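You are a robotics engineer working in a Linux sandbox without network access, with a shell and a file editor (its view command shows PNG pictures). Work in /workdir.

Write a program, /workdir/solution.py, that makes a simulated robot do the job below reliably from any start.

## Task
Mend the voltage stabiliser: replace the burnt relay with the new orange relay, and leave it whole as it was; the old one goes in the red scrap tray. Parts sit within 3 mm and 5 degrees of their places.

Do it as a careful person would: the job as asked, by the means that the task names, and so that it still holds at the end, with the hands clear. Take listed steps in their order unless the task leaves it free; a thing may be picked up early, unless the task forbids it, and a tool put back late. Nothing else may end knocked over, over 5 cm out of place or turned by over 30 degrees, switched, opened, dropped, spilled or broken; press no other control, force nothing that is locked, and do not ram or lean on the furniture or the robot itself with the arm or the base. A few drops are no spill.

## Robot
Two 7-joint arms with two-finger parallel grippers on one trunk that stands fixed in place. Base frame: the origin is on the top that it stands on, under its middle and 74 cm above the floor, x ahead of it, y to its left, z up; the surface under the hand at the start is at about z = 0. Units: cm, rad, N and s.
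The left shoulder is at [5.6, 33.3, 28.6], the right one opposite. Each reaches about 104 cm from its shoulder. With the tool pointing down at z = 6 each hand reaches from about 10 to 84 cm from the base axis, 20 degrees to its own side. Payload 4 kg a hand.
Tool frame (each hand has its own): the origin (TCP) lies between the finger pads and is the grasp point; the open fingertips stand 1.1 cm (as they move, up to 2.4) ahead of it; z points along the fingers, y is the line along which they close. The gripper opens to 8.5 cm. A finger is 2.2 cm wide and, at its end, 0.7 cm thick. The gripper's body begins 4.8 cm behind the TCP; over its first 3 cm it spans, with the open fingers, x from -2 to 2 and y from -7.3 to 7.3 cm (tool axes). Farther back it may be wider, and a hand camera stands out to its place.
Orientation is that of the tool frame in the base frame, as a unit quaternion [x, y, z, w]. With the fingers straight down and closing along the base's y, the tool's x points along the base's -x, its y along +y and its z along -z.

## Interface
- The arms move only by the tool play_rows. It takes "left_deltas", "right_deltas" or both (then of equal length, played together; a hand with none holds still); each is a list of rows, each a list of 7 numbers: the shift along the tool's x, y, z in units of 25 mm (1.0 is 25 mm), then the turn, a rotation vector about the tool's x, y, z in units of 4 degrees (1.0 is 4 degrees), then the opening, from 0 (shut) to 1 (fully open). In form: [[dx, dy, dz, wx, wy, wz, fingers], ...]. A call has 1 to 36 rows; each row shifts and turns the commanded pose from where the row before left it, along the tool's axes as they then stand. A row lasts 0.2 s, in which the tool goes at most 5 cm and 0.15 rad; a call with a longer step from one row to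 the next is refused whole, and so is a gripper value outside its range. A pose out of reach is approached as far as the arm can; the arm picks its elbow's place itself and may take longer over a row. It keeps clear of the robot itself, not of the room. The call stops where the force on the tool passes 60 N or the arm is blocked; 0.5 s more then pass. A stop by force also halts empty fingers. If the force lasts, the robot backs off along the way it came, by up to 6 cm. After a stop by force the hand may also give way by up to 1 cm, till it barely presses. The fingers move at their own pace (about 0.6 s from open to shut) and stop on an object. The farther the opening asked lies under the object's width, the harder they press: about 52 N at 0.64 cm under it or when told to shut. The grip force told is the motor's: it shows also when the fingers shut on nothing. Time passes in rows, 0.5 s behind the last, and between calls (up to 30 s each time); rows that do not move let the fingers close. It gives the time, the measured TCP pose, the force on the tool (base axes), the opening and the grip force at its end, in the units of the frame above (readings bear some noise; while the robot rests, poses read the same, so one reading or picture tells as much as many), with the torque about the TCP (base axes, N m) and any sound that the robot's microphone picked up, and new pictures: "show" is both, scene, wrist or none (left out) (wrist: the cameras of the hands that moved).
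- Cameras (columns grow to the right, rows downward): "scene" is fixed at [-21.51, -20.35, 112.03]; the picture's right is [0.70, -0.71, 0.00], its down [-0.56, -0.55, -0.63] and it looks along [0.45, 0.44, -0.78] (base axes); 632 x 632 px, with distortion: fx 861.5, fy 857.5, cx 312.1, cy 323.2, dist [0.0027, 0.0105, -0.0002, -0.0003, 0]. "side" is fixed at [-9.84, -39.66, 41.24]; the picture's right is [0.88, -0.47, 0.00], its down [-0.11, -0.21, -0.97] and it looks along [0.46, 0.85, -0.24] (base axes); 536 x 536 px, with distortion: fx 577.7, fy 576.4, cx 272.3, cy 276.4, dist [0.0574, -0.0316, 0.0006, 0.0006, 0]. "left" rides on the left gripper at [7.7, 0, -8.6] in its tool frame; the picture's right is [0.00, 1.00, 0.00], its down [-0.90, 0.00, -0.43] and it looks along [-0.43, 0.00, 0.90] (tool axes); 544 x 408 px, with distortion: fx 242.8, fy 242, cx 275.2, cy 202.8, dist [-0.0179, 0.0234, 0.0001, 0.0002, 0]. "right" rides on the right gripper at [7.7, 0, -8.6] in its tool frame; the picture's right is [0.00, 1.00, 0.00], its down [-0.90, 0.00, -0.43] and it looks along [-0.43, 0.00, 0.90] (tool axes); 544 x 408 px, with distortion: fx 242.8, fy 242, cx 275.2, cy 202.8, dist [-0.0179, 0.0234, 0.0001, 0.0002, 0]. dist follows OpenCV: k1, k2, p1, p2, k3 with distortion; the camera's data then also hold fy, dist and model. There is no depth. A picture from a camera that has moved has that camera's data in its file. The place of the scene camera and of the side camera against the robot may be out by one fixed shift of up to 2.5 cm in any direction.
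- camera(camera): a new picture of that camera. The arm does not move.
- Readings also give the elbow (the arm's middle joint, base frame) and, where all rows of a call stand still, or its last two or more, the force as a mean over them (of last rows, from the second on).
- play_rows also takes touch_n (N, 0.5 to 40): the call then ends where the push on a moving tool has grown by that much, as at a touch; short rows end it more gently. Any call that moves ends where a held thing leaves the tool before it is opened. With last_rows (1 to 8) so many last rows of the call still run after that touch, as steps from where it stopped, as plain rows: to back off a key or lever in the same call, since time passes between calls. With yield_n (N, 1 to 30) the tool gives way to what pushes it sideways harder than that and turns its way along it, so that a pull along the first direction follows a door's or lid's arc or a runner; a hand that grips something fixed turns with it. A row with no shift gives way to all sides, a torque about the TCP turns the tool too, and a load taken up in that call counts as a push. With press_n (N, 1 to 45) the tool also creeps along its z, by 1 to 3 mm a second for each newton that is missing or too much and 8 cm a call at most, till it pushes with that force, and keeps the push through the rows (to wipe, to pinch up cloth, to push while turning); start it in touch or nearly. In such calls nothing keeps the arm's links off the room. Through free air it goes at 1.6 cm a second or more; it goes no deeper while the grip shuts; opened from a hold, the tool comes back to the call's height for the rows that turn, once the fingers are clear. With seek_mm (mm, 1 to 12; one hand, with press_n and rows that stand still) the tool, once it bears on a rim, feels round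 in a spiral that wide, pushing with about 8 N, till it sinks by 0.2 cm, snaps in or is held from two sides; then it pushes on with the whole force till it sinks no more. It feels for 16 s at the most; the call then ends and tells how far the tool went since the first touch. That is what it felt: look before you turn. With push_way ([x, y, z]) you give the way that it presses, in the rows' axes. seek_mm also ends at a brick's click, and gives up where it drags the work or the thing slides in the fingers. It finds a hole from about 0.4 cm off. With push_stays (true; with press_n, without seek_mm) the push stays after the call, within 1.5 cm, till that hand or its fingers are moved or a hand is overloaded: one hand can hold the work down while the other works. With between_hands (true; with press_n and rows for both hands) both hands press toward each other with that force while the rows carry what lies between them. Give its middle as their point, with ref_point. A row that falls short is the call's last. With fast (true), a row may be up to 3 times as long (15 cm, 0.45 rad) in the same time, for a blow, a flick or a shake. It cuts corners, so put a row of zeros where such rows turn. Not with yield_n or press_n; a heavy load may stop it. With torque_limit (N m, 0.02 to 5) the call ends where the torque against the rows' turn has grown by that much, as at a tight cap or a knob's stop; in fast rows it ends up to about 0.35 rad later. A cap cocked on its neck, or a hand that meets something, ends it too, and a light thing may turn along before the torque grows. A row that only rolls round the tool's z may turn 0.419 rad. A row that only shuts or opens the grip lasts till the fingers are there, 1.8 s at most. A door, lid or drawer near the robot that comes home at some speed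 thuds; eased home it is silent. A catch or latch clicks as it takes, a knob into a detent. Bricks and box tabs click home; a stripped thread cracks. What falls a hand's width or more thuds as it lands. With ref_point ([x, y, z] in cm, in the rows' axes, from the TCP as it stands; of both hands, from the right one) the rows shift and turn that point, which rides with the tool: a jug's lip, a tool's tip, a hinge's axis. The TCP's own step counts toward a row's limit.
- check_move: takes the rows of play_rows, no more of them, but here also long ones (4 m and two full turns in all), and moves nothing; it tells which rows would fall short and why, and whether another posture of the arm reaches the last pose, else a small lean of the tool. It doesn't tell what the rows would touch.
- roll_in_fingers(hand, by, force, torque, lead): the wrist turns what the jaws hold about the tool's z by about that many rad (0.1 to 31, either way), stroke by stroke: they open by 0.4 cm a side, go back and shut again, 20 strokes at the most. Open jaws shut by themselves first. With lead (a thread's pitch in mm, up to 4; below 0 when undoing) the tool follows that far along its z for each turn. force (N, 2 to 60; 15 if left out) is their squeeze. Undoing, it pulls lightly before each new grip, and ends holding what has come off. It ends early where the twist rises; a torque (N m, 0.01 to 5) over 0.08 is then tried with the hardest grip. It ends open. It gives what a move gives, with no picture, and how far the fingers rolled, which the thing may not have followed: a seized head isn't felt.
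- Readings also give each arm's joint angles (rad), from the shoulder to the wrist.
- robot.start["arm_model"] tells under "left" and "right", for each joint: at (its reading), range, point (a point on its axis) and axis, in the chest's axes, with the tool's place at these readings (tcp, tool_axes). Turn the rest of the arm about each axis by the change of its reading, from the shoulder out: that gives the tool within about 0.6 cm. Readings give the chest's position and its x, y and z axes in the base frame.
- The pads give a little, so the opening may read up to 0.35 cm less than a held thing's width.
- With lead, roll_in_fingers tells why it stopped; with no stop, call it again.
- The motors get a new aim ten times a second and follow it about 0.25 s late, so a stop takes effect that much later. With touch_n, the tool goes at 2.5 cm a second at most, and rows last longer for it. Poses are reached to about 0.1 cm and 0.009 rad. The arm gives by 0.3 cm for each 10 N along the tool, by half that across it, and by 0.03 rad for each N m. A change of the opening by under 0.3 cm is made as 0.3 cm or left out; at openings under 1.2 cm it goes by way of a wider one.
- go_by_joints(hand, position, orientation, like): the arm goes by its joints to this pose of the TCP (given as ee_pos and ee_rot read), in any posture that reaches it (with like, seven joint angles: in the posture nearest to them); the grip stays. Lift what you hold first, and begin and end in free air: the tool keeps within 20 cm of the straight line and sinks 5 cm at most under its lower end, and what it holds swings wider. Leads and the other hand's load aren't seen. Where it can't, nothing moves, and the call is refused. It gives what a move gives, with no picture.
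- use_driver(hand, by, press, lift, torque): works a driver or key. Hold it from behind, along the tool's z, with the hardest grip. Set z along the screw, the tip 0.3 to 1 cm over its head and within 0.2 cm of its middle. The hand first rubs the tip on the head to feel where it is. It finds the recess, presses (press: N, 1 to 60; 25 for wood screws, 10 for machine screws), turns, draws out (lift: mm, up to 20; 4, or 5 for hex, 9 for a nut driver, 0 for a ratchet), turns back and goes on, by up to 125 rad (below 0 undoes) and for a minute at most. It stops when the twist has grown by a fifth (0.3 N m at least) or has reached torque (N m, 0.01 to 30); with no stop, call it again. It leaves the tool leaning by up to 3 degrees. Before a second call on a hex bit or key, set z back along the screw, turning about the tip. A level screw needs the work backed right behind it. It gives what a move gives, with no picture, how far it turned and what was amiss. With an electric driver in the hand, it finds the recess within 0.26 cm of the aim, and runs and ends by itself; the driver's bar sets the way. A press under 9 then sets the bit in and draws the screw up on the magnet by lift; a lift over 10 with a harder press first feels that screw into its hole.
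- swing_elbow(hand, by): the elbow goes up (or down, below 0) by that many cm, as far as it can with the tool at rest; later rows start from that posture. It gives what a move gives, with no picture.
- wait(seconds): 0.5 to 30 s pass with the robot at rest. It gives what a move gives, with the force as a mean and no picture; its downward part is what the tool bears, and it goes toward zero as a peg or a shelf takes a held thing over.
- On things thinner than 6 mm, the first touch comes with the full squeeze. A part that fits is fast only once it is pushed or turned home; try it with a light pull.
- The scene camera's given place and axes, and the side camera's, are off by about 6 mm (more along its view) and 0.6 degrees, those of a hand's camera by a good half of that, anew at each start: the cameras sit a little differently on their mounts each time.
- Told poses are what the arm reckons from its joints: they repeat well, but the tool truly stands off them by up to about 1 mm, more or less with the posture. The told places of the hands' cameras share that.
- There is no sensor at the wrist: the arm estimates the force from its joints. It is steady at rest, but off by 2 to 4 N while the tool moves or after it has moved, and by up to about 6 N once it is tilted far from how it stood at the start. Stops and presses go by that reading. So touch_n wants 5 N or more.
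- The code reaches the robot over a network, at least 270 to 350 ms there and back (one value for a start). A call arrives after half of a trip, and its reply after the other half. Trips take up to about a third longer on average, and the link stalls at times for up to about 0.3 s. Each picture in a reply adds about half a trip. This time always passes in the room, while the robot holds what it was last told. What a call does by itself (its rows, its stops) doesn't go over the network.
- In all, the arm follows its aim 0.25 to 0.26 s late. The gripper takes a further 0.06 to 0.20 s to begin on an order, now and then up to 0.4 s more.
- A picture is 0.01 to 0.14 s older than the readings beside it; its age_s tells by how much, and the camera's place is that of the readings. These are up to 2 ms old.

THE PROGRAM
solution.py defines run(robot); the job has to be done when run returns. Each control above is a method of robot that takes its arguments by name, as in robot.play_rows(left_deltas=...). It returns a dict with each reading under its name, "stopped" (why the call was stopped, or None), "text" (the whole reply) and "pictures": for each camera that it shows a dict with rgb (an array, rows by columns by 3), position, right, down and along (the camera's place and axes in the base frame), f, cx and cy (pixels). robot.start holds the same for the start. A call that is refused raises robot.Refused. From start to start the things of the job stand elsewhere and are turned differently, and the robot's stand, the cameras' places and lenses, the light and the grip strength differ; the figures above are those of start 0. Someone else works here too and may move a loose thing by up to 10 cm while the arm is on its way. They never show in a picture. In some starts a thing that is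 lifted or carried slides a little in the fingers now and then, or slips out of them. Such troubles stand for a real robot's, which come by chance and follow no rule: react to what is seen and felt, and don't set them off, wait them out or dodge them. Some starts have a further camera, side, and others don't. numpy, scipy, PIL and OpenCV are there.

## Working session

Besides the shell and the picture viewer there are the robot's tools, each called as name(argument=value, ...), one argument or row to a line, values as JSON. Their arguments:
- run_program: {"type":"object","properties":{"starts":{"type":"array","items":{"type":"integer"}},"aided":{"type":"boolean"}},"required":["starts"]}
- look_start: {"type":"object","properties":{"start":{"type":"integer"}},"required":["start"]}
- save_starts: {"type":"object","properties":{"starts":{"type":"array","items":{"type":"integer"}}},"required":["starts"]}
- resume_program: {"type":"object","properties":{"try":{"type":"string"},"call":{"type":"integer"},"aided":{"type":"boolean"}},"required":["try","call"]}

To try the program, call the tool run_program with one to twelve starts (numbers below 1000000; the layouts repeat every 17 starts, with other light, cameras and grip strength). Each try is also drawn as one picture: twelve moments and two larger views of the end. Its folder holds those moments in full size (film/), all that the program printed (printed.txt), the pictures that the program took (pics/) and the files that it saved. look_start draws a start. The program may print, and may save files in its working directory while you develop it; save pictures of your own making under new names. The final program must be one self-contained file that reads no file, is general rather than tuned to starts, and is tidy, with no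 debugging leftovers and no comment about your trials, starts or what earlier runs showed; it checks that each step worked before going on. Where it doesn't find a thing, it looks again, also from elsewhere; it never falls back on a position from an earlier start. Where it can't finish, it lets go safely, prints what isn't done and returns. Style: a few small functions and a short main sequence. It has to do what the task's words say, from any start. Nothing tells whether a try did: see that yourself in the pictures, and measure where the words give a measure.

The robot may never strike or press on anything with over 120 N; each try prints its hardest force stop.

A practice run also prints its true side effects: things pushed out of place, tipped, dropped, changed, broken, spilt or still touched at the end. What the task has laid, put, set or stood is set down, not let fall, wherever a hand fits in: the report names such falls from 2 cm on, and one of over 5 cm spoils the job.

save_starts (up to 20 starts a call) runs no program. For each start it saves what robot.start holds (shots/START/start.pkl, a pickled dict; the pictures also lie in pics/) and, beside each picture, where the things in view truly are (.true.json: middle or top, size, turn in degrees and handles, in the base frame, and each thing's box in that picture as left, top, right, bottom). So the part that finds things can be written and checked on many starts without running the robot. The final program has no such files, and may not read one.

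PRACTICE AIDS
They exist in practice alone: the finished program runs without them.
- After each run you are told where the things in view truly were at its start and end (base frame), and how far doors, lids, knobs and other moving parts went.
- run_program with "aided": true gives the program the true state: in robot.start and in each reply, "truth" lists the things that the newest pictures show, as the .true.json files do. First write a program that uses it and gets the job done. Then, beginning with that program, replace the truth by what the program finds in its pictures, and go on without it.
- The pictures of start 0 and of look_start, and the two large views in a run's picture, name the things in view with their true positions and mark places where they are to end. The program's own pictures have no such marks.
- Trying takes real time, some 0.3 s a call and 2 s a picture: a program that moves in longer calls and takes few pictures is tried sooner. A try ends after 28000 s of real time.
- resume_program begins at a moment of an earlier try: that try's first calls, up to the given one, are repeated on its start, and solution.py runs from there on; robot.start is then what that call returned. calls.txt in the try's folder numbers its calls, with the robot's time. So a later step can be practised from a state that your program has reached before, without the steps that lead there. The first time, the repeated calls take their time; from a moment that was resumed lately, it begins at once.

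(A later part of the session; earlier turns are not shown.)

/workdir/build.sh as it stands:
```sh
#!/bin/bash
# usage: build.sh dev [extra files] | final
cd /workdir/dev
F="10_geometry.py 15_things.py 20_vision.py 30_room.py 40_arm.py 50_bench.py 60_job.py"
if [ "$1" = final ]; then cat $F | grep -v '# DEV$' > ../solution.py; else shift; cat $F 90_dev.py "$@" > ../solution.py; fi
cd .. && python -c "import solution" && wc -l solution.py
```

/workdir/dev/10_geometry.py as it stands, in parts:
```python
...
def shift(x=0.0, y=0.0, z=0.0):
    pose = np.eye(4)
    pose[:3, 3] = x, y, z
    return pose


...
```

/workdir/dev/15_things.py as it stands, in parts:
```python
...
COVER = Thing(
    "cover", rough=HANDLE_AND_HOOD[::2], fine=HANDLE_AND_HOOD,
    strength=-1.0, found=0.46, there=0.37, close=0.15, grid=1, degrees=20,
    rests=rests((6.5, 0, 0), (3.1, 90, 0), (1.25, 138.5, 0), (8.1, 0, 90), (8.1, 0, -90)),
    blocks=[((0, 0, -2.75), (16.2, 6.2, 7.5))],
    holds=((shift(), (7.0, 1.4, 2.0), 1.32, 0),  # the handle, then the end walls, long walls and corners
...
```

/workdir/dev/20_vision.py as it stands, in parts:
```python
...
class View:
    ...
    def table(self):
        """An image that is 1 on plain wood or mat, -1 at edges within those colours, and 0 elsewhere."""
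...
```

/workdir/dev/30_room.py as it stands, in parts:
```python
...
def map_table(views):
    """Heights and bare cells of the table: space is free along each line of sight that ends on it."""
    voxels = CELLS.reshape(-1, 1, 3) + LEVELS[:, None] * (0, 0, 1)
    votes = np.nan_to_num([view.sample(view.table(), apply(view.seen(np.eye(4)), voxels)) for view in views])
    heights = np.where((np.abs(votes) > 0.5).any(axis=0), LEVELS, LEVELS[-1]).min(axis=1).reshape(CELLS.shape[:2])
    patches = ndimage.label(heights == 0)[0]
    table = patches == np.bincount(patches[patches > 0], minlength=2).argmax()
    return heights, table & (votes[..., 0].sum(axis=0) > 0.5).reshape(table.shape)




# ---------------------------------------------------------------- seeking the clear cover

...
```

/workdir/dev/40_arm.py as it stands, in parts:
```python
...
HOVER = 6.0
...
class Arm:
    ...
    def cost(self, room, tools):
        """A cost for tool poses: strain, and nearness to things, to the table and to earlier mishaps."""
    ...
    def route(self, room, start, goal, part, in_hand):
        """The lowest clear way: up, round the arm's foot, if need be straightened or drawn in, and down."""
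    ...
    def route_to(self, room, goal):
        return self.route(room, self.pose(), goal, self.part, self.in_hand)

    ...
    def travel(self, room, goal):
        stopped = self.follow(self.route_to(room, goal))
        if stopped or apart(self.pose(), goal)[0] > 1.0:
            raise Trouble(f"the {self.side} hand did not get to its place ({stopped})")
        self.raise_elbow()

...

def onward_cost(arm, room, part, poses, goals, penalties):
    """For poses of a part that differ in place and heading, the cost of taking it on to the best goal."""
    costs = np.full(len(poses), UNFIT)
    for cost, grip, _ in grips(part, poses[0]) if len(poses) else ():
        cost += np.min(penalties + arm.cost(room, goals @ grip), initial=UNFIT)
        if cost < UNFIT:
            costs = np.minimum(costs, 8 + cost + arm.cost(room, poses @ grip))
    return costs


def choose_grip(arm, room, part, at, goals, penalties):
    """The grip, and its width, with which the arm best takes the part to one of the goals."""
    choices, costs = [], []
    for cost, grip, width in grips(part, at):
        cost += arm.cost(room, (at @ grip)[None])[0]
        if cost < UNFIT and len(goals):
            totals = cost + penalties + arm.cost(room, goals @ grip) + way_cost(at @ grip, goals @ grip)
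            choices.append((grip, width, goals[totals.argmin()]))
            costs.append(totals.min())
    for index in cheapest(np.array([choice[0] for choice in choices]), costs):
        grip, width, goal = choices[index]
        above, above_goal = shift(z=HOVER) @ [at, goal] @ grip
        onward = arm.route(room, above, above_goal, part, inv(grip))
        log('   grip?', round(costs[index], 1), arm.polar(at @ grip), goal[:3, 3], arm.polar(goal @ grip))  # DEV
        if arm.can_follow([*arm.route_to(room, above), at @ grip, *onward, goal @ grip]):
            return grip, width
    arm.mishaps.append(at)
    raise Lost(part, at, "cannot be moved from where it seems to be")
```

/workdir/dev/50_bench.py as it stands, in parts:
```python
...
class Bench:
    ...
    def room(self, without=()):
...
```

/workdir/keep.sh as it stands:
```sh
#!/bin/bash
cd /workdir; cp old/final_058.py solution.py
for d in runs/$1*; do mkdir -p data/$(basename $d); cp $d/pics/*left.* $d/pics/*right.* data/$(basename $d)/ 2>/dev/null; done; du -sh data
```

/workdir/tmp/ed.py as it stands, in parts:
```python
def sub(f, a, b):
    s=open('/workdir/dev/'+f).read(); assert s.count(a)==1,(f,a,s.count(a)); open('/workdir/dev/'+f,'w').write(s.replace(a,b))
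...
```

```bash
cd /workdir/dev; cat 50_bench.py 60_job.py
```

```text
# ---------------------------------------------------------------- knowing where things are

# Radius, outward bearing and lean of the hand for looking over the table.
LOOKOUTS = [(28, 0.8, 0.2), (28, 0.15, 0.2), (46, -0.2, 0.05), (28, -0.7, 0.2), (28, -1.4, 0.2)]


class Bench:
    """What is known of the work place, and the arm that works there."""

    def __init__(self, robot):
        self.arm, self.idle_arm = Arm(robot, "right"), Arm(robot, "left")
        self.heights = LEVELS[-1] * (CELLS[..., 0] > -4)  # ahead of the robot, what is unseen counts as tall
        self.bare = np.zeros(CELLS.shape[:2], bool)
        self.overview, self.surveys = [], 0
        self.loose = {}  # the poses of the things that rest by themselves
        self.searches = {}  # for each lost thing, where to look next
        self.seats = {COVER: COVER_SEAT, NEW: shift(*SOCKETS.mean(axis=0))}  # in the stabiliser's frame
        self.seated = {COVER, BURNT}

    def seat(self, part):
        return self.where(STABILISER) @ self.seats[part]

    def where(self, thing):
        if thing in self.seated:
            return self.seat(thing)
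        if thing not in self.loose:
            self.locate(thing)
        return self.loose[thing]

    def in_tray(self, pose):
        return TRAY in self.loose and all(np.abs(inv(self.loose[TRAY]) @ pose)[:2, 3] < np.divide(WALLS[1][:2], 2))

    def note(self, thing, pose):
        """From now on the thing's own shape stands for it in the map."""
        self.loose[thing] = pose
        centre, size = thing.blocks[0]
        self.heights[footprint(pose @ shift(*centre), size, 2.0)] = 0

    def forget(self, thing, near):
        thing = STABILISER if thing in self.seated else thing
        self.loose.pop(thing, None)
        self.overview = []
        if near is not None:
            self.searches[thing] = cycle([near, near, None])

    def room(self, without=()):
        poses = dict(self.loose)
        if STABILISER in poses and COVER in self.seated:
            poses[COVER] = self.seat(COVER)
        things = [(pose @ shift(*centre), size)
                  for thing, pose in poses.items() if thing not in without for centre, size in thing.blocks]
        feet = [(shift(*self.arm.shoulder), (9, 9, 22)), (shift(*self.idle_arm.shoulder), (9, 9, 50))]
        mast = [(shift(), (12, 10, 26)), (shift(x=-6), (13, 5, 100))]
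        return Room(self.heights, self.bare, things + feet + mast)

    def change_arms(self):
        arm = self.arm
        arm.travel(self.room(), arm.from_polar(28, 0.3 * arm.outward, 38, arm.polar(arm.pose())[3], 0))
        self.arm, self.idle_arm = self.idle_arm, arm

    def survey(self):
        """Look over the table from high up, from other places each time."""
        arm, views = self.arm, []
        nearer, aside = (0, 6)[self.surveys % 2], (0, -0.3, 0.25)[self.surveys % 3]
        self.surveys += 1
        for radius, bearing, lean in LOOKOUTS:
            arm.travel(self.room(), arm.from_polar(radius - nearer, (bearing + aside) * arm.outward, 38, 0, lean))
            views.append(arm.look(self.loose))
        heights, bare = map_table(views)
        self.overview, self.heights, self.bare = views, np.minimum(self.heights, heights), self.bare | bare
        return views

    def close_view(self, point, twist, distance):
        """A slanting picture of a point from one side."""
        arm, room = self.arm, self.room()
        arm.unwind(room)
        yaw, ahead = heading(point - arm.shoulder) + twist, CAMERA + distance * unit([-0.3, 0, 0.95])
        options = np.array(list(product((-0.6, -0.3, 0, 0.3, 0.6), np.arange(-0.55, 0.7, 0.15), range(0, 20, 4))))
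        tools = np.array([tool_pose(point, yaw + more, lean) @ shift(*-ahead) @ shift(z=-back)
                          for more, lean, back in options])
        penalties = (options - (0, -0.1, 0)) ** 2 @ (4, 8, 0.2)
        penalties += 10 * room.crowding(tools, load(arm.part, arm.in_hand))
        if STABILISER in self.loose:
            eyes, corners = tools[:, None, :3] @ (*CAMERA, 1), around(point, 1.5, 3)
            penalties += 2 * hidden_by_case(self.loose[STABILISER], eyes, corners).sum(axis=1)
        arm.travel_to_best(room, tools, penalties)
        return arm.look(self.loose)

    def places(self, thing, near):
        """Where a thing may rest: on or beside the bare table and, if it is a part, on other things."""
        heights, cells = self.room().heights, np.s_[::thing.grid, ::thing.grid]
        if near is None:
            open_cells = ndimage.distance_transform_edt(~self.bare) < (5 if thing.holds else 12)
            return CELLS[cells][open_cells[cells]]
        close = norm(CELLS[..., :2] - near[:2, 3], axis=-1) < (26 if thing is COVER else 18)
        layers = [(heights < 8, 0.0)]
        if thing.holds:
            on_case = footprint(self.where(STABILISER) @ shift(*CASE[0]), CASE[1], 3)
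            layers += [(heights < 8, 2.0), *((on_case, level) for level in (5.0, 7.4, 9.5, 11.5))]
        return np.vstack([CELLS[cells][(close & layer)[cells]] + (0, 0, level) for layer, level in layers])

    def vacant(self, thing, poses):
        """For each pose, whether a part can be there: outside the case and the other parts."""
        if not thing.holds:
            return np.ones(len(poses), bool)
        work = self.where(STABILISER)
        inside = np.abs(ball_places(inv(work) @ poses, np.array(thing.balls)) - CASE[0]) < np.divide(CASE[1], 2)
        filled = (SOCKETS[:, 0] != self.seats[NEW][0, 3]) | bool(self.seated - {COVER})
        others = np.vstack([apply(work, SOCKETS[filled]),
                            *(pose[:3, 3] for part, pose in self.loose.items() if part.holds)])
        return ~inside.all(axis=2).any(axis=1) & (norm(poses[:, None, :3, 3] - others, axis=2) > 2.4).all(axis=1)

    def fits(self, thing, views, rest, places, tries, play):
        poses = placed(spun([rest], thing.degrees), places)
        fits = find(views, thing, poses[self.vacant(thing, poses)], tries, play)
        return [(score, pose) for score, pose in fits if self.vacant(thing, pose[None])[0]]

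    def guesses(self, thing, views, places):
        """A few poses at which the views show something like the thing, the likeliest first."""
        fits, poses = [], []
        if thing is COVER:
            fits = sift(views, 3, self.room(), tumbled(self.room(), places))
        else:
            for rest in thing.rests[:3]:
                fits += self.fits(thing, views, rest, coloured(views, thing, rest, places), 12,
                                  ANYHOW if places[:, 2].any() else ON_ITS_LEVEL)
        for score, pose in sorted(fits, key=lambda fit: -fit[0]):
            if score > 0.2 and all(apart(pose, other)[0] > 2.5 for other in poses):
                poses.append(pose)
                if len(poses) < 5: report('   guess', thing, score, pose)  # DEV
        return poses[:3]

    def inspect(self, thing, guess, earlier_views):
        """Fit a thing, in whichever way it rests, to close pictures from two sides."""
        point = apply(guess, thing.fine["point"].mean(axis=0))
        views = [self.close_view(point, twist, 21 if thing.holds else 25) for twist in (1.3, -1.3)]
        if thing is STABILISER:
            return self.calibrate(views, earlier_views, guess)
        if thing is COVER:
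            return fit_cover([*earlier_views, *views, self.close_view(point, 0, 21)], self.room(), guess)
        fits, below = [], (*guess[:2, 3], TRAY_FLOOR * self.in_tray(guess))
        for index, rest in enumerate(thing.rests):
            for place, play, doubt in ((below, ON_ITS_LEVEL, 0.0), ((guess - rest)[:3, 3], ANYHOW, DOUBT)):
                fits += [(score - doubt - 0.1 * (index > 2), pose)
                         for score, pose in self.fits(thing, views, rest, around(place, 2, 1), 8, play)]
        return best(fits)

    def calibrate(self, views, earlier_views, guess):
        """Fit the stabiliser together with the camera's mount, from places all along its row of relays."""
        fits = []
        for along in np.arange(-6, 6.1, 0.5):
            self.arm.mount_error = np.zeros(6)
            pose = refine(views, STABILISER.rough, guess @ shift(along), WITH_MOUNT, (1.2, 0.6))
            pose = refine(earlier_views + views, STABILISER.fine, pose, WITH_MOUNT, (0.4, 0.4))
            score, pose = best(match(views, STABILISER, way_round) for way_round in spun_in_place(pose, 180))
            doubt = 0.01 * beyond(np.abs(self.arm.mount_error / WITH_MOUNT[6:]), 2.0).sum()
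            fits.append((score - doubt, pose, self.arm.mount_error))
        score, pose, self.arm.mount_error = best(fits)
        log('   mount', self.arm.mount_error[:3], np.degrees(self.arm.mount_error[3:]))  # DEV
        self.tried = fits  # DEV
        return score, pose

    def locate(self, thing):
        """Seek a thing about the place where it was lost, or else all over the table."""
        near = next(self.searches[thing]) if thing in self.searches else None
        if near is None:
            views = self.overview or self.survey()
        else:
            views = [self.close_view(np.array([*near[:2, 3], 7]), twist, 29) for twist in (-1.4, 0, 1.4)]
        fits = []
        for guess in self.guesses(thing, views, self.places(thing, near)):
            fits.append(self.inspect(thing, guess, views))
            report('inspect', thing, *fits[-1])  # DEV
            if fits[-1][0] > thing.found + 0.15:
                break
        score, pose = best(fits)
        if score < thing.found:
            raise Lost(thing, None, "was not found")
        if thing is COVER and near is not None and pose[2, 2] > 0.9 and pose[:, 0] @ near[:, 0] < 0:
            pose = pose @ turn(z=np.pi)  # its two ends look alike
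        self.note(thing, pose)

    def check(self, thing):
        """Look at a thing from where the hand is, and give its corrected pose."""
        if thing in self.seated:
            return self.check(STABILISER) @ self.seats[thing]
        expected, views = self.loose[thing], [self.arm.look(self.loose)]
        turns = spun_in_place(expected, 90 if thing is NEW and expected[2, 2] > 0.99 else 360)
        fits = [match(views, thing, guess) for guess in placed(turns, around((0, 0, 0), 0.7, 0.7))]
        pose = max(fits, key=lambda fit: fit[0] - 0.08 * apart(fit[1], expected)[0])[1]
        report('check', thing, likeness(views, thing.fine, pose[None], 0.2, thing.there)[0], pose)  # DEV
        if not shows(views, thing, pose, 0.2, thing.there):
            raise Lost(thing, expected, "is not where it was")
        self.loose[thing] = pose
        return pose

    def confirm(self, thing):
        """Make sure that a thing has stayed as it was while the hand came close."""
        thing = STABILISER if thing in self.seated else thing
        views = [self.arm.look(self.loose)]
        report('confirm', thing, likeness(views, thing.fine, self.loose[thing][None], 0.4, thing.close)[0], self.loose[thing])  # DEV
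        if not shows(views, thing, self.loose[thing], 0.4, thing.close):
            raise Lost(thing, self.loose[thing], "has moved")


# ---------------------------------------------------------------- handling the parts

def pick(bench, part, goals, penalties=0.0):
    """Take a part up in a grip that suits the goals."""
    arm, at = bench.arm, bench.where(part)
    arm.unwind(bench.room())
    grip, width = choose_grip(arm, bench.room(without=[part]), part, at, goals, penalties)
    up, back = (1.0, HOVER) if part is COVER else (HOVER, 0.0)
    arm.travel(bench.room(), shift(z=up) @ at @ grip @ shift(z=-back))
    at, expected = bench.check(part), at
    if apart(at, expected)[1] > 0.4:
        raise Trouble(f"the {part.name} is turned")
    arm.fingers(width + (1.2 if part in bench.seated else 2.0))
    arm.follow([shift(z=up - 1) @ at @ grip @ shift(z=-back), at @ grip], 1.0, touch_n=10)
    if apart(arm.pose(), at @ grip)[0] > 0.5:
        raise Lost(part, at, "did not go between the fingers")
    bench.confirm(part)
    arm.fingers(0)
    if abs(arm.read("opening") - width) > 0.6:
        raise Lost(part, at, "is not properly between the fingers")
    arm.part, arm.in_hand, arm.width, arm.sounds = part, inv(grip), width, []
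    pull_free(bench, part)


def pull_free(bench, part):
    """Lift the held part slowly, or with a short tug if it sits so tight that the stabiliser comes along."""
    arm = bench.arm
    bench.loose.pop(part, None)
    for height, step in ((2.2, 0.25), (2.8, 3.0)):
        try:
            arm.rise(height, step)
        finally:
            if arm.last_heard("pop", "snap"):
                bench.seated.discard(part)
        if arm.read("ft_force")[2] > -20:
            bench.seated.discard(part)
            arm.rise(HOVER - height)
            return
        arm.rise(-height, 0.25)
    arm.let_go()
    raise Trouble(f"the {part.name} does not come free")


def bring(bench, part, goals, penalties=0.0):
    """Bring a part over the best of the goals, and give that goal's index."""
    arm = bench.arm
    if arm.part is not part:
        pick(bench, part, goals, penalties)
    return arm.travel_to_best(bench.room(), goals @ inv(arm.in_hand), penalties, HOVER)


def set_down(bench, goal):
    """Lower the held part by feel, as it may have slid in the fingers, and let it go."""
    arm, part = bench.arm, bench.arm.part
    tool = goal @ inv(arm.in_hand)
    if arm.follow([shift(z=HOVER - 1) @ tool, shift(z=3.3) @ tool], 1.0, touch_n=8):
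        raise Trouble(f"something is under the {part.name}")
    if not arm.follow([shift(z=-2.3) @ tool], 0.16, touch_n=6):
        raise Trouble(f"nothing bears the {part.name}")
    log('   set', arm.pose()[:3, 3] - tool[:3, 3])  # DEV
    bench.loose[part] = goal
    arm.let_go()


def free_spots(bench, room, part, rest, next_goals, next_penalties):
    """Poses on the table for a part, with the cost of leaving it there and later taking it on."""
    goals, penalties = room.spots(part, rest)
    radius = norm(goals[:, :2, 3] - bench.arm.shoulder[:2], axis=1)
    penalties += 0.1 * (apart(goals, bench.seat(part))[0] + beyond(28.0, radius) + beyond(16.0, goals[:, 0, 3]))
    for other, pose in bench.loose.items():
        if other.holds and other is not part:
            penalties += 0.1 * beyond(18.0, apart(goals, pose)[0])
    penalties += onward_cost(bench.arm, room, part, goals, next_goals, next_penalties)
    return goals[penalties < UNFIT], penalties[penalties < UNFIT]


def put_aside(bench, part):
    """Put a part on the table: upright if the hand can turn it that far in one go, or else ready for that."""
    room, later_room = bench.room(without=[part]), bench.room(without=[part, *bench.seated])
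    upright = free_spots(bench, later_room, part, part.rests[0], bench.seat(part)[None], 0.0)
    lying = [free_spots(bench, room, part, rest, *upright) for rest in part.rests if abs(rest[2, 2]) < 0.5]
    goals, penalties = map(np.concatenate, zip(upright, *lying))
    set_down(bench, goals[bring(bench, part, goals, penalties - penalties.min(initial=UNFIT))])
    bench.check(part)


def push_home(bench, part):
    """Push the held part into its seat, feeling about for it if need be. Tells whether it snapped in."""
    arm = bench.arm
    tool = bench.check(STABILISER) @ bench.seats[part] @ inv(arm.in_hand)
    if arm.follow([shift(z=HOVER - 1) @ tool, shift(z=2.2) @ tool], 1.0, touch_n=8):
        return False
    bench.confirm(STABILISER)
    arm.sounds = []
    arm.follow([shift(z=-0.3) @ tool], 0.15, touch_n=8)
    touch = arm.pose()[2, 3] - tool[2, 3]
    log('   touch', arm.pose()[:3, 3] - tool[:3, 3], arm.sounds)  # DEV
    arm.press(45)
    if not arm.last_heard("snap", "pop"):
        log('   NO SNAP', arm.pose()[:3, 3] - tool[:3, 3], arm.sounds)  # DEV
        arm.ease_off()
        arm.follow([shift(z=touch + 0.6) @ tool], 0.5)
        arm.press(40, seek_mm=4)
        arm.press(45)
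    log('   pressed', arm.pose()[:3, 3] - tool[:3, 3], arm.sounds)  # DEV
    arm.ease_off()
    log('   eased', arm.pose()[:3, 3] - tool[:3, 3], arm.read('ft_force'))  # DEV
    return arm.last_heard("snap", "pop")


# ---------------------------------------------------------------- the job

def look_around(bench, work):
    """The arms take turns to seek the work; the one on its side then does the job."""
    if work not in bench.loose and bench.surveys % 3 == 0:
        bench.change_arms()
    if bench.where(work)[1, 3] * bench.arm.outward < 0:
        bench.change_arms()
        bench.forget(work, bench.where(work))
    for thing in (work, TRAY, NEW):
        bench.where(thing)


def stand_on_table(bench, part):
    for _ in range(5):
        if bench.arm.part is not part and np.allclose(bench.where(part)[2], part.rests[0][2], atol=0.1):
            return
        put_aside(bench, part)
    raise Trouble(f"the {part.name} does not stand")


def single_out(bench, part):
    """The burnt relay is the one whose top is not orange."""
    view = bench.close_view(apply(bench.where(STABILISER), BOARD[0]), 0.0, 22)
    tops = [apply(bench.where(STABILISER), around(socket + (0, -0.2, 1.7), 0.6, 0.3)) for socket in SOCKETS]
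    orange = np.array([np.median(view.strength(points, ORANGE)) for points in tops])
    log('   orange', orange)  # DEV
    burnt = orange < (orange.min() + orange.max()) / 2 - 0.1
    if burnt.sum() != 1:
        raise Lost(part, bench.where(STABILISER), "does not stand out")
    bench.seats[part] = bench.seats[NEW] = shift(*SOCKETS[burnt][0])


def scrap(bench, part):
    if bench.arm.part is not part and bench.in_tray(bench.where(part)):
        if bench.arm.mishaps_near(bench.where(part)) > 2:
            return print(f"The {part.name} has fallen into the tray and cannot be taken up again.")
    in_tray = spun([shift(z=TRAY_FLOOR) @ rest for rest in part.rests], 30)
    index = bring(bench, part, bench.where(TRAY) @ in_tray)
    tray = bench.check(TRAY)
    set_down(bench, tray @ in_tray[index])
    if apart(bench.check(TRAY), tray)[0] > 2:
        raise Lost(part, tray, "may have missed the tray")


def fit(bench, part):
    if bench.arm.part is not part:
        if bench.arm.mishaps_near(bench.where(part)) > 1:
            put_aside(bench, part)
        stand_on_table(bench, part)
    bring(bench, part, bench.seat(part)[None])
    if not push_home(bench, part):
        raise Trouble(f"the {part.name} did not snap in")
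    bench.arm.let_go()
    if not bench.arm.last_heard("snap", "pop"):
        raise Lost(part, bench.seat(part), "came loose again")
    bench.seated.add(part)


def recover(bench, trouble):
    """Get clear after trouble, and put down what is held unless only its goal has to be found again."""
    arm = bench.arm
    arm.mishaps.append(arm.pose())
    if isinstance(trouble, Lost):
        bench.forget(trouble.thing, trouble.near)
    if not arm.part:
        return arm.let_go()
    arm.back_off()
    if not isinstance(trouble, Lost):
        arm.unwind(bench.room())
        put_aside(bench, arm.part)


def empty_hand(arm):
    """Lower what is held until something bears it, let go and get clear."""
    with suppress(Lost):
        if arm.part:
            arm.rise(2 - arm.pose()[2, 3], 0.3, touch_n=6)
    arm.let_go()


def attempt(bench, step, thing):
    """Try a step again after each trouble, up to a limit. Tells whether it worked."""
    trouble = None
    for _ in range(20):
        try:
            if trouble:
                recover(bench, trouble)
            step(bench, thing)
            return True
        except (Trouble, bench.arm.robot.Refused) as error:
            trouble = error
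            print(f"Trouble: {error}.")
    empty_hand(bench.arm)
    return False


STEPS = [("find the stabiliser, the tray and the new relay", look_around, STABILISER),
         ("stand the new relay on its pins", stand_on_table, NEW),
         ("take the cover off", stand_on_table, COVER),
         ("find the burnt relay", single_out, BURNT),
         ("put the burnt relay in the scrap tray", scrap, BURNT),
         ("plug the new relay in", fit, NEW),
         ("put the cover back", fit, COVER)]


def run(robot):
    bench, undone = Bench(robot), []
    for text, step, thing in STEPS:
        stuck = undone and BURNT in bench.seated
        if stuck or not attempt(bench, step, thing):
            undone.append(text)
    bench.arm.back_off()
    print(f"Not done: {'; '.join(undone)}." if undone else "The stabiliser is mended.")
```

```bash
cd /workdir/dev; cat 90_dev.py x_cov.py x_312.py x_res.py x_drop.py; cat ../tmp/ed.py; cat ../tmp/pg.py
```

```text
# DEV harness: logging only
import json, sys, time, builtins
np.set_printoptions(precision=2, suppress=True, linewidth=200)
def log(*a):
    with open('log.txt', 'a') as f: builtins.print(*a, file=f)
def print(*a):
    log('!!', *a); builtins.print(*a)
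KNOWN = {}
TRUE = {'stabiliser': 'voltage stabiliser', 'scrap tray': 'red scrap tray', 'new relay': 'orange relay', 'burnt relay': 'burnt relay', 'cover': 'clear cover'}
def note_truth(r):
    T = r.get('truth') or []
    for x in sorted(T, key=lambda x: x['name'] != 'voltage stabiliser'):
        n = x['name']
        if 'centre' not in x or len(x.get('size', [])) < 3 or n not in TRUE.values(): continue
        if n == 'orange relay':
            s = KNOWN.get('voltage stabiliser')
            if 8.9 < x['centre'][2] < 9.3 and (s is None or 4 < norm(np.subtract(x['centre'], s['centre'])[:2]) < 6): continue
        KNOWN[n] = {k: x.get(k) for k in ('centre', 'yaw', 'tilt')}
def report(tag, thing, score, pose):
    x = KNOWN.get(TRUE[thing.name]); e = ''
    if x and pose is not None:
        c = apply(pose, (0, 0, {'cover': -2.7, 'stabiliser': 3.9, 'scrap tray': 1.5}.get(thing.name, -0.43)))
        e = f"err {c - x['centre']} yaw {np.degrees(wrap(heading(pose[:, 0]) - np.radians(x['yaw']))):.1f} tilt {np.degrees(np.arccos(np.clip(pose[2, 2], -1, 1))):.0f}/{x['tilt']}"
    log(f'{tag} #{SHOT[0] - 1}', thing.name, round(score, 2), None if pose is None else pose[:3, 3], e)
SHOT = [0]
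def _look(self, known):
    r = self.robot.camera(camera=self.side); note_truth(r); SHOT[0] += 1
    f = sys._getframe(1); tags = []
    while f and len(tags) < 3:
        if f.f_code.co_name[0] != '<': tags.append(f.f_code.co_name)
        f = f.f_back
    with open('meta.txt', 'a') as o: builtins.print(json.dumps(dict(tag=' '.join(tags), side=self.side, tool=self.pose().tolist(), opening=self.read('opening'), mount=self.mount_error.tolist(), known=KNOWN, loose={t.name: p.tolist() for t, p in BENCH[0].loose.items()}, held=self.part and (self.pose() @ self.in_hand).tolist())), file=o)
    if self.part and KNOWN: report('   held', self.part, 0, self.pose() @ self.in_hand)
    return View(self, r['pictures'][self.side], known)
Arm.look = _look
BENCH = [None]
_attempt = attempt
def attempt(bench, step, thing):
    BENCH[0] = bench
    log('==', step.__name__, thing.name, 't', bench.arm.reply.get('time'), 'cpu', round(time.process_time()))
    return _attempt(bench, step, thing)
_run0 = run
def run(robot):
    play = robot.play_rows
    def play_rows(**k):
        r = play(**k); arm = BENCH[0].arm; old = arm.reply; arm.reply = r
        with open('joints.txt', 'a') as o: builtins.print(r['time'], SHOT[0], arm.polar(arm.pose()), np.array(arm.read('joint angles')), r.get('heard') or '', r['stopped'] or '', file=o)
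        arm.reply = old
        return r
    robot.play_rows = play_rows
    _run0(robot)


# DEV harness: lets the cover fall near the case's edge, to practise the recovery
STEPS[1:] = [STEPS[2], STEPS[-1]] * 2
_run = run
def run(robot):
    rng = np.random.default_rng(int(robot.start['pictures']['left']['f'] * 1000) + 1)
    play = robot.play_rows; st = dict(armed=True)
    global attempt
    _att = attempt
    def attempt(bench, step, thing):
        st['armed'] = True; st['d'] = rng.uniform(1, 11)
        return _att(bench, step, thing)
    def play_rows(**k):
        b = BENCH[0]; arm = b.arm; key = arm.side + '_deltas'
        if st['armed'] and arm.part is COVER and key in k and len(k) == 1 and STABILISER in b.loose:
            rows, P = k[key], arm.pose(); seat = b.seat(COVER)[:2, 3]; side = norm(P[:2, 3] - seat) > st['d']
            for n, r in enumerate(rows):
                P = P @ shift(*np.multiply(r[:3], 2.5)) @ turn(*np.radians(r[3:6]) * 4)
                if (norm(P[:2, 3] - seat) > st['d']) != side:
                    st['armed'] = False; wide = (arm.read('opening') + 0.8) / 8.5
                    play(**{key: (rows[:n + 1] + [[0] * 6 + [wide]] * 3)[:36]})
                    r = play(**{key: [[0] * 7]}); r['stopped'] = 'left the tool'; log('DROP')
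                    return r
        return play(**k)
    robot.play_rows = play_rows
    _run(robot)
SEEN = []
def print(*a):
    log('!!', *a)
    if SEEN[-2:] != [a, a]: builtins.print(*a)
    SEEN.append(a)
    if SEEN[-5:] == [a] * 5 and 'left the' not in a[0]: raise SystemError('practice cut short')


import pickle
def _mid(bench, work):
    bench.change_arms(); bench.where(STABILISER); bench.where(TRAY)
    bench.seated = {NEW}; bench.seats[NEW] = shift(*SOCKETS[1]); bench.loose[BURNT] = flat(23.5, 34.7, np.radians(-149), 3.0)
    bench.forget(COVER, flat(33.9, 25.6, np.radians(88), 20))
STEPS[:] = [("mid", _mid, STABILISER), STEPS[-1]]


import pickle
_run1 = run
def run(robot):
    if 'arm_model' not in robot.start: robot.start['arm_model'] = pickle.load(open('/workdir/shots/5/start.pkl', 'rb'))['arm_model']
    _run1(robot)


# DEV harness: makes parts fall, to practise the recovery
DROPS = {'new relay': 1, 'burnt relay': 1, 'cover': 0}
_run = run
def run(robot):
    rng = np.random.default_rng(int(robot.start['pictures']['left']['f'] * 1000) + 1)
    play = robot.play_rows
    st = dict(part=None, left=None)
    def play_rows(**k):
        arm = BENCH[0].arm; key = arm.side + '_deltas'
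        if arm.part is not st['part']:
            st['part'] = arm.part
            st['left'] = int(rng.integers(11, 32)) if arm.part and DROPS[arm.part.name] and rng.random() < (1 if arm.part is BURNT else 0.65) else None
        if st['left'] is not None and key in k and len(k) == 1:
            rows = k[key]
            if len(rows) > st['left']:
                n = st['left']; DROPS[arm.part.name] -= 1; st['left'] = None
                wide = (arm.read('opening') + 0.8) / 8.5
                rows = (rows[:n] + [r[:6] + [wide] for r in rows[n:n + 3]])[:36]
                play(**{key: rows}); log('DROP', arm.part.name)
                r = play(**{key: [[0] * 7]}); r['stopped'] = 'left the tool'
                return r
            st['left'] -= len(rows)
        return play(**k)
    robot.play_rows = play_rows
    _run(robot)
def sub(f, a, b):
    s=open('/workdir/dev/'+f).read(); assert s.count(a)==1,(f,a,s.count(a)); open('/workdir/dev/'+f,'w').write(s.replace(a,b))
def between(f, a, b, new):
    s=open('/workdir/dev/'+f).read(); i=s.index(a); j=s.index(b,i) if b else len(s); open('/workdir/dev/'+f,'w').write(s[:i]+new+s[j:])
from sw import *
np.set_printoptions(precision=1,suppress=True,linewidth=200)
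C=cases()
for i in map(int,sys.argv[1:]):
    c=C[i]; b=bench_for(c); P=c['P']; P=P@turn(z=np.pi*(P[2,1]<0)); b.note(COVER,P); arm=b.arm; part=COVER
    room, later_room = b.room(without=[part]), b.room(without=[part, *b.seated])
    up = free_spots(b, later_room, part, part.rests[0], b.seat(part)[None], 0.0)
    ly = [free_spots(b, room, part, rest, *up) for rest in part.rests if abs(rest[2, 2]) < 0.5]
    print(i,P[:3,3],P[:3,2],'flipped',c['P'][2,1]<0,[(len(g),round(p.min(initial=999))) for g,p in (up,*ly)]); rows=[]
    for cost,grip,w in grips(part,P):
        c0=arm.cost(room,(P@grip)[None])[0]; rows.append([cost,c0,*[np.min(p+arm.cost(room,g@grip),initial=999) for g,p in (up,*ly)],w,*grip[:3,3]])
    rows=np.array(rows); print(rows[np.argsort(rows[:,0]+rows[:,1]+rows[:,2:6].min(1))[:5]]); print(rows[np.argsort(rows[:,1])[:3]])
```

```bash
cd /workdir; rm -rf old/dev_064; cp -r dev old/dev_064; cd tmp; python - <<'E'
from ed import *
sub('40_arm.py','''def onward_cost(''','''def approach(part, tool):
    """The pose from which the fingers go to a grip: above it or, to clear the cover's walls, behind it."""
    return shift(z=1) @ tool @ shift(z=-HOVER) if part is COVER else shift(z=HOVER) @ tool


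def onward_cost(''')
sub('40_arm.py','''        cost += arm.cost(room, (at @ grip)[None])[0]
''','''        cost += arm.cost(room, np.array([at @ grip, approach(part, at @ grip)])).max()
''')
sub('40_arm.py','''        above, above_goal = shift(z=HOVER) @ [at, goal] @ grip
        onward = arm.route(room, above, above_goal, part, inv(grip))
''','''        onward = arm.route(room, *shift(z=HOVER) @ [at, goal] @ grip, part, inv(grip))
''')
sub('40_arm.py','''[*arm.route_to(room, above), at @ grip,''','''[*arm.route_to(room, approach(part, at @ grip)), at @ grip,''')
sub('60_job.py','''    up, back = (1.0, HOVER) if part is COVER else (HOVER, 0.0)
    arm.travel(bench.room(), shift(z=up) @ at @ grip @ shift(z=-back))
''','''    arm.travel(bench.room(), approach(part, at @ grip))
''')
sub('60_job.py','''[shift(z=up - 1) @ at @ grip @ shift(z=-back), at @ grip]''','''[shift(z=-1) @ approach(part, at @ grip), at @ grip]''')
sub('30_room.py','''reshape(table.shape)




# ---''','''reshape(table.shape)


# ---''')
E
cd ..; grep -n "up, back\|up - 1" dev/*.py; ./build.sh dev x_cov.py
```

```text
1293 solution.py
```

run_program(
  starts=[16,3],
  aided=true,
)

```text
start 16: the program ran to its end; ended at 1024 s after 431 calls; force stops 0; side effects: stab cover was dropped, not set down; picture: runs/065_start16/film.png
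truly, at the start (base frame, cm): voltage stabiliser middle [28.6, 28.2, 3.9], turned -85.0 degrees; orange relay middle [28.1, 33.2, 9.1], turned 95.0 degrees; orange relay middle [29.0, 23.2, 9.1], turned 95.0 degrees; orange relay middle [40.3, 19.5, 1.2], turned -108.0 degrees; clear cover middle [28.6, 28.2, 10.8], turned -85.0 degrees; burnt relay middle [28.6, 28.2, 9.1], turned 95.0 degrees; red scrap tray top [28.3, 45.0, 0.4], turned 90.0 degrees; leaflet middle [54.9, 24.1, 13.3], turned -89.0 degrees; orange pack cover middle [46.3, -10.5, 6.6], turned -90.0 degrees; yellow banana plug middle [40.7, 63.2, 0.6], turned 90.0 degrees; relay block middle [26.8, 9.0, 0.8], turned -90.0 degrees; cell holder middle [36.3, -10.5, 0.9], turned -90.0 degrees; yellow banana plug middle [40.7, 68.4, 0.6], turned 90.0 degrees; red scrap tray middle [28.3, 45.0, 1.5], turned -90.0 degrees; cell holder middle [26.8, -10.5, 0.9], turned -90.0 degrees; yellow banana lead middle [28.5, 65.8, 0.3]
truly, at the end (base frame, cm): voltage stabiliser middle [28.6, 28.2, 3.9], turned -85.0 degrees; orange relay middle [28.1, 33.2, 9.1], turned 95.0 degrees; orange relay middle [29.0, 23.2, 9.1], turned 95.0 degrees; orange relay middle [40.3, 19.5, 1.2], turned -108.0 degrees; clear cover middle [28.6, 28.2, 10.8], turned -85.0 degrees; burnt relay middle [28.6, 28.2, 9.1], turned 95.0 degrees; red scrap tray top [28.3, 45.0, 0.4], turned 90.0 degrees; red scrap tray middle [28.3, 45.0, 1.5], turned -90.0 degrees; leaflet middle [54.9, 24.1, 13.3], turned -89.0 degrees; teal cell middle [31.6, -40.8, 3.8], turned -60.0 degrees; teal cell middle [31.6, -45.0, 3.8], turned 80.0 degrees; teal cell middle [27.0, -40.8, 3.8], turned 160.0 degrees; teal cell middle [27.0, -45.0,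 3.8], turned 90.0 degrees; teal cell middle [31.6, -49.2, 3.8], turned 10.0 degrees; relay block middle [27.6, 7.0, 0.8], turned -64.0 degrees; cell block middle [29.3, -45.0, 1.2], turned -90.0 degrees
Trouble: the cover has left the fingers.
Trouble: the cover has left the fingers.
Trouble: the cover was not found.
Trouble: the cover was not found.
Trouble: the cover has left the fingers.
Trouble: the cover has left the fingers.
The stabiliser is mended.

start 3: the program ran to its end; ended at 960 s after 408 calls; force stops 0; side effects: stab cover was dropped, not set down; picture: runs/065_start3/film.png
truly, at the start (base frame, cm): voltage stabiliser middle [19.4, 18.7, 3.9], turned -93.0 degrees; orange relay middle [19.7, 23.7, 9.1], turned 87.0 degrees; orange relay middle [19.2, 13.8, 9.1], turned 87.0 degrees; orange relay middle [26.3, -5.4, 1.2], turned 51.0 degrees; clear cover middle [19.4, 18.7, 10.8], turned -93.0 degrees; burnt relay middle [19.4, 18.7, 9.1], turned 87.0 degrees; red scrap tray top [23.3, 40.0, 0.4], turned 90.0 degrees; leaflet middle [51.3, 19.9, 13.3], turned -77.0 degrees; yellow banana plug middle [35.7, 58.2, 0.6], turned 90.0 degrees; yellow banana plug middle [35.7, 63.4, 0.6], turned 90.0 degrees; orange pack cover middle [41.3, -15.5, 6.6], turned -90.0 degrees; black banana plug middle [35.7, 70.2, 0.6], turned 90.0 degrees; relay block middle [21.8, 4.0, 0.8], turned -90.0 degrees; yellow banana lead middle [23.5, 60.8, 0.3]; red scrap tray middle [23.3, 40.0, 1.5], turned -90.0 degrees
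truly, at the end (base frame, cm): voltage stabiliser middle [19.4, 18.7, 3.9], turned -93.0 degrees; orange relay middle [19.7, 23.7, 9.1], turned 87.0 degrees; orange relay middle [19.2, 13.8, 9.1], turned 87.0 degrees; orange relay middle [26.3, -5.4, 1.2], turned 51.0 degrees; clear cover middle [19.4, 18.7, 10.8], turned 87.0 degrees; burnt relay middle [19.4, 18.7, 9.1], turned 87.0 degrees; red scrap tray top [23.3, 40.0, 0.4], turned 90.0 degrees; relay block middle [21.8, 4.0, 0.8], turned -90.0 degrees; teal cell middle [26.6, -45.8, 3.8], turned -60.0 degrees; teal cell middle [26.6, -50.0, 3.8], turned 80.0 degrees; teal cell middle [22.0, -45.8, 3.8], turned 160.0 degrees; red scrap tray middle [23.3, 40.0, 1.5], turned -90.0 degrees; teal cell middle [22.0, -50.0, 3.8], turned 90.0 degrees; teal cell middle [26.6, -54.2, 3.8], turned 10.0 degrees; fuse block middle [34.8, -38.7, 0.7], turned -90.0 degrees; green contact board middle [36.0, -50.0, 2.1], turned -90.0 degrees
Trouble: the cover has left the fingers.
Trouble: the cover is not where it was.
Trouble: the cover has left the fingers.
Trouble: the cover has left the fingers.
The stabiliser is mended.
```

```bash
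cd /workdir; ./keep.sh 065; grep -v "guess\|grip?\|held" runs/065_start16/log.txt | cut -c1-200 | head -80
```

```text
436M	data
== look_around stabiliser t 0.0 cpu 0
   mount [0.27 0.01 0.32] [ 0.03 -0.11  0.17]
inspect #6 stabiliser 0.72 [28.44 28.3   0.  ] err [-0.16  0.1   0.  ] yaw -179.9 tilt 0/0
   mount [0.26 0.01 0.32] [ 0.04 -0.07  0.21]
inspect #8 stabiliser 0.8 [28.45 28.26  0.  ] err [-0.15  0.06  0.  ] yaw -179.9 tilt 0/0
inspect #10 scrap tray 0.95 [28.23 45.    0.  ] err [-0.07 -0.    0.  ] yaw -179.9 tilt 0/0
inspect #12 new relay 0.85 [39.76 19.61  1.2 ] err [-0.14 -0.02  0.  ] yaw 0.1 tilt 90/90
== stand_on_table cover t 114.2 cpu 30
check #13 stabiliser 0.88 [28.46 28.18  0.  ] err [-0.14 -0.02  0.  ] yaw -179.8 tilt 0/0
confirm #14 stabiliser 0.59 [28.46 28.18  0.  ] err [-0.14 -0.02  0.  ] yaw -179.8 tilt 0/0
DROP
!! Trouble: the cover has left the fingers.
inspect #20 cover 0.86 [ 9.12 10.98  1.25] err [-0.09  0.1   0.07] yaw 0.0 tilt 138/138
check #21 cover 0.88 [ 9.14 10.95  1.25] err [-0.06  0.06  0.07] yaw -0.5 tilt 138/138
confirm #22 cover 0.5 [ 9.14 10.95  1.25] err [-0.06  0.06  0.07] yaw -0.5 tilt 138/138
   set [ 0.05 -0.01  0.09]
check #23 cover 0.75 [38.   6.   8.1] err [-0.02 -0.08  0.  ] yaw -178.4 tilt 90/90
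check #24 cover 0.75 [37.99  6.28  8.1 ] err [0.02 0.17 0.  ] yaw -179.8 tilt 90/90
confirm #25 cover 0.35 [37.99  6.28  8.1 ] err [0.02 0.17 0.  ] yaw -179.8 tilt 90/90
   set [ 0.16  0.   -0.05]
check #26 cover 0.7 [16.13  7.96  6.5 ] err [-0.07  0.06  0.  ] yaw -0.2 tilt 0/0
== fit cover t 284.5 cpu 54
check #27 cover 0.98 [16.13  7.91  6.5 ] err [-0.07  0.01  0.  ] yaw 0.1 tilt 0/0
confirm #28 cover 0.87 [16.13  7.91  6.5 ] err [-0.07  0.01  0.  ] yaw 0.1 tilt 0/0
DROP
!! Trouble: the cover has left the fingers.
inspect #34 cover 0.35 [35.78 25.8   1.25] err [11.9  26.34 -1.03] yaw 163.0 tilt 138/90
inspect #37 cover 0.28 [28.72 26.56  9.6 ] err [ 6.88 24.58  5.44] yaw -106.2 tilt 93/90
inspect #40 cover 0.37 [24.74  1.3   3.1 ] err [ 1.98  4.62 -1.2 ] yaw 82.0 tilt 90/90
!! Trouble: the cover was not found.
inspect #46 cover 0.33 [30.14 28.35 11.55] err [10.58 29.46  8.05] yaw -13.0 tilt 107/90
inspect #49 cover 0.28 [24.11  5.54  0.33] err [ 2.12  6.1  -1.27] yaw -92.3 tilt 176/90
inspect #52 cover 0.34 [35.96 25.81  1.25] err [12.08 26.29 -1.03] yaw 165.0 tilt 138/90
!! Trouble: the cover was not found.
inspect #60 cover 0.61 [24.61  0.42  4.28] err [0.02 0.1  0.11] yaw -179.4 tilt 93/90
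inspect #63 cover 0.49 [49.25 13.77  6.5 ] err [27.15 14.47 -0.5 ] yaw -20.0 tilt 0/90
inspect #66 cover 0.6 [24.49  0.36  4.33] err [-0.08 -0.01 -0.07] yaw -178.9 tilt 88/90
check #67 cover 0.73 [24.45  0.23  4.28] err [-0.15 -0.08  0.11] yaw -179.8 tilt 93/90
confirm #68 cover 0.44 [24.45  0.23  4.28] err [-0.15 -0.08  0.11] yaw -179.8 tilt 93/90
   set [0.08 0.04 0.07]
check #69 cover 0.79 [ 13.96 -15.89   6.5 ] err [-0.04  0.01  0.  ] yaw -179.7 tilt 0/0
check #70 cover 0.98 [ 13.97 -15.9    6.5 ] err [-0.03  0.    0.  ] yaw -179.8 tilt 0/0
confirm #71 cover 0.8 [ 13.97 -15.9    6.5 ] err [-0.03  0.    0.  ] yaw -179.8 tilt 0/0
check #72 stabiliser 0.85 [28.45 28.26  0.  ] err [-0.15  0.06  0.  ] yaw -180.0 tilt 0/0
confirm #73 stabiliser 0.63 [28.45 28.26  0.  ] err [-0.15  0.06  0.  ] yaw -180.0 tilt 0/0
   touch [0.03 0.04 0.13] ['']
   pressed [ 0.03  0.06 -0.01] ['', 'snap']
   eased [ 0.02  0.06 -0.01] [3.2, 1.0, -1.4]
== stand_on_table cover t 703.4 cpu 134
check #74 stabiliser 0.82 [28.43 28.23  0.  ] err [-0.17  0.03  0.  ] yaw 180.0 tilt 0/0
confirm #75 stabiliser 0.59 [28.43 28.23  0.  ] err [-0.17  0.03  0.  ] yaw 180.0 tilt 0/0
DROP
!! Trouble: the cover has left the fingers.
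inspect #81 cover 0.81 [13.93 18.99  1.25] err [-0.04 -0.07  0.07] yaw -180.0 tilt 138/138
check #82 cover 0.65 [13.89 19.02  1.25] err [-0.07 -0.01  0.07] yaw 178.9 tilt 138/138
confirm #83 cover 0.43 [13.89 19.02  1.25] err [-0.07 -0.01  0.07] yaw 178.9 tilt 138/138
   set [-0.01 -0.01  0.08]
check #84 cover 0.65 [17.7 -2.2  8.1] err [-0.03 -0.24  0.  ] yaw -0.2 tilt 90/90
check #85 cover 0.76 [17.66 -1.88  8.1 ] err [-0.07  0.08  0.  ] yaw -0.2 tilt 90/90
confirm #86 cover 0.4 [17.66 -1.88  8.1 ] err [-0.07  0.08  0.  ] yaw -0.2 tilt 90/90
   set [-0.04  0.05 -0.03]
check #87 cover 0.67 [16.    7.97  6.5 ] err [0.   0.07 0.  ] yaw 179.5 tilt 0/0
== fit cover t 874.4 cpu 159
check #88 cover 0.98 [15.93  7.92  6.5 ] err [-0.07  0.02  0.  ] yaw -179.4 tilt 0/0
confirm #89 cover 0.84 [15.93  7.92  6.5 ] err [-0.07  0.02  0.  ] yaw -179.4 tilt 0/0
DROP
!! Trouble: the cover has left the fingers.
inspect #95 cover 0.8 [27.34 22.1  13.93] err [-0.15 -0.08 -0.06] yaw 1.3 tilt 5/7
check #96 cover 0.65 [27.27 22.16 13.93] err [-0.23 -0.02 -0.06] yaw -178.8 tilt 5/7
confirm #97 cover 0.62 [27.27 22.16 13.93] err [-0.23 -0.02 -0.06] yaw -178.8 tilt 5/7
   set [ 0.02 -0.08  0.04]
check #98 cover 0.8 [16.1   7.91  6.5 ] err [-0.1   0.01  0.  ] yaw 179.6 tilt 0/0
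check #99 cover 0.97 [16.1   7.93  6.5 ] err [-0.1   0.03  0.  ] yaw 179.7 tilt 0/0
confirm #100 cover 0.84 [16.1   7.93  6.5 ] err [-0.1   0.03  0.  ] yaw 179.7 tilt 0/0
check #101 stabiliser 0.83 [28.48 28.2   0.  ] err [-0.12 -0.    0.  ] yaw -179.9 tilt 0/0
confirm #102 stabiliser 0.64 [28.48 28.2   0.  ] err [-0.12 -0.    0.  ] yaw -179.9 tilt 0/0
   touch [ 0.01 -0.03  0.13] ['']
   pressed [ 0.01 -0.05 -0.01] ['', 'snap']
   eased [ 0.01 -0.05 -0.01] [0.4, -2.2, 4.6]
!! The stabiliser is mended.
```

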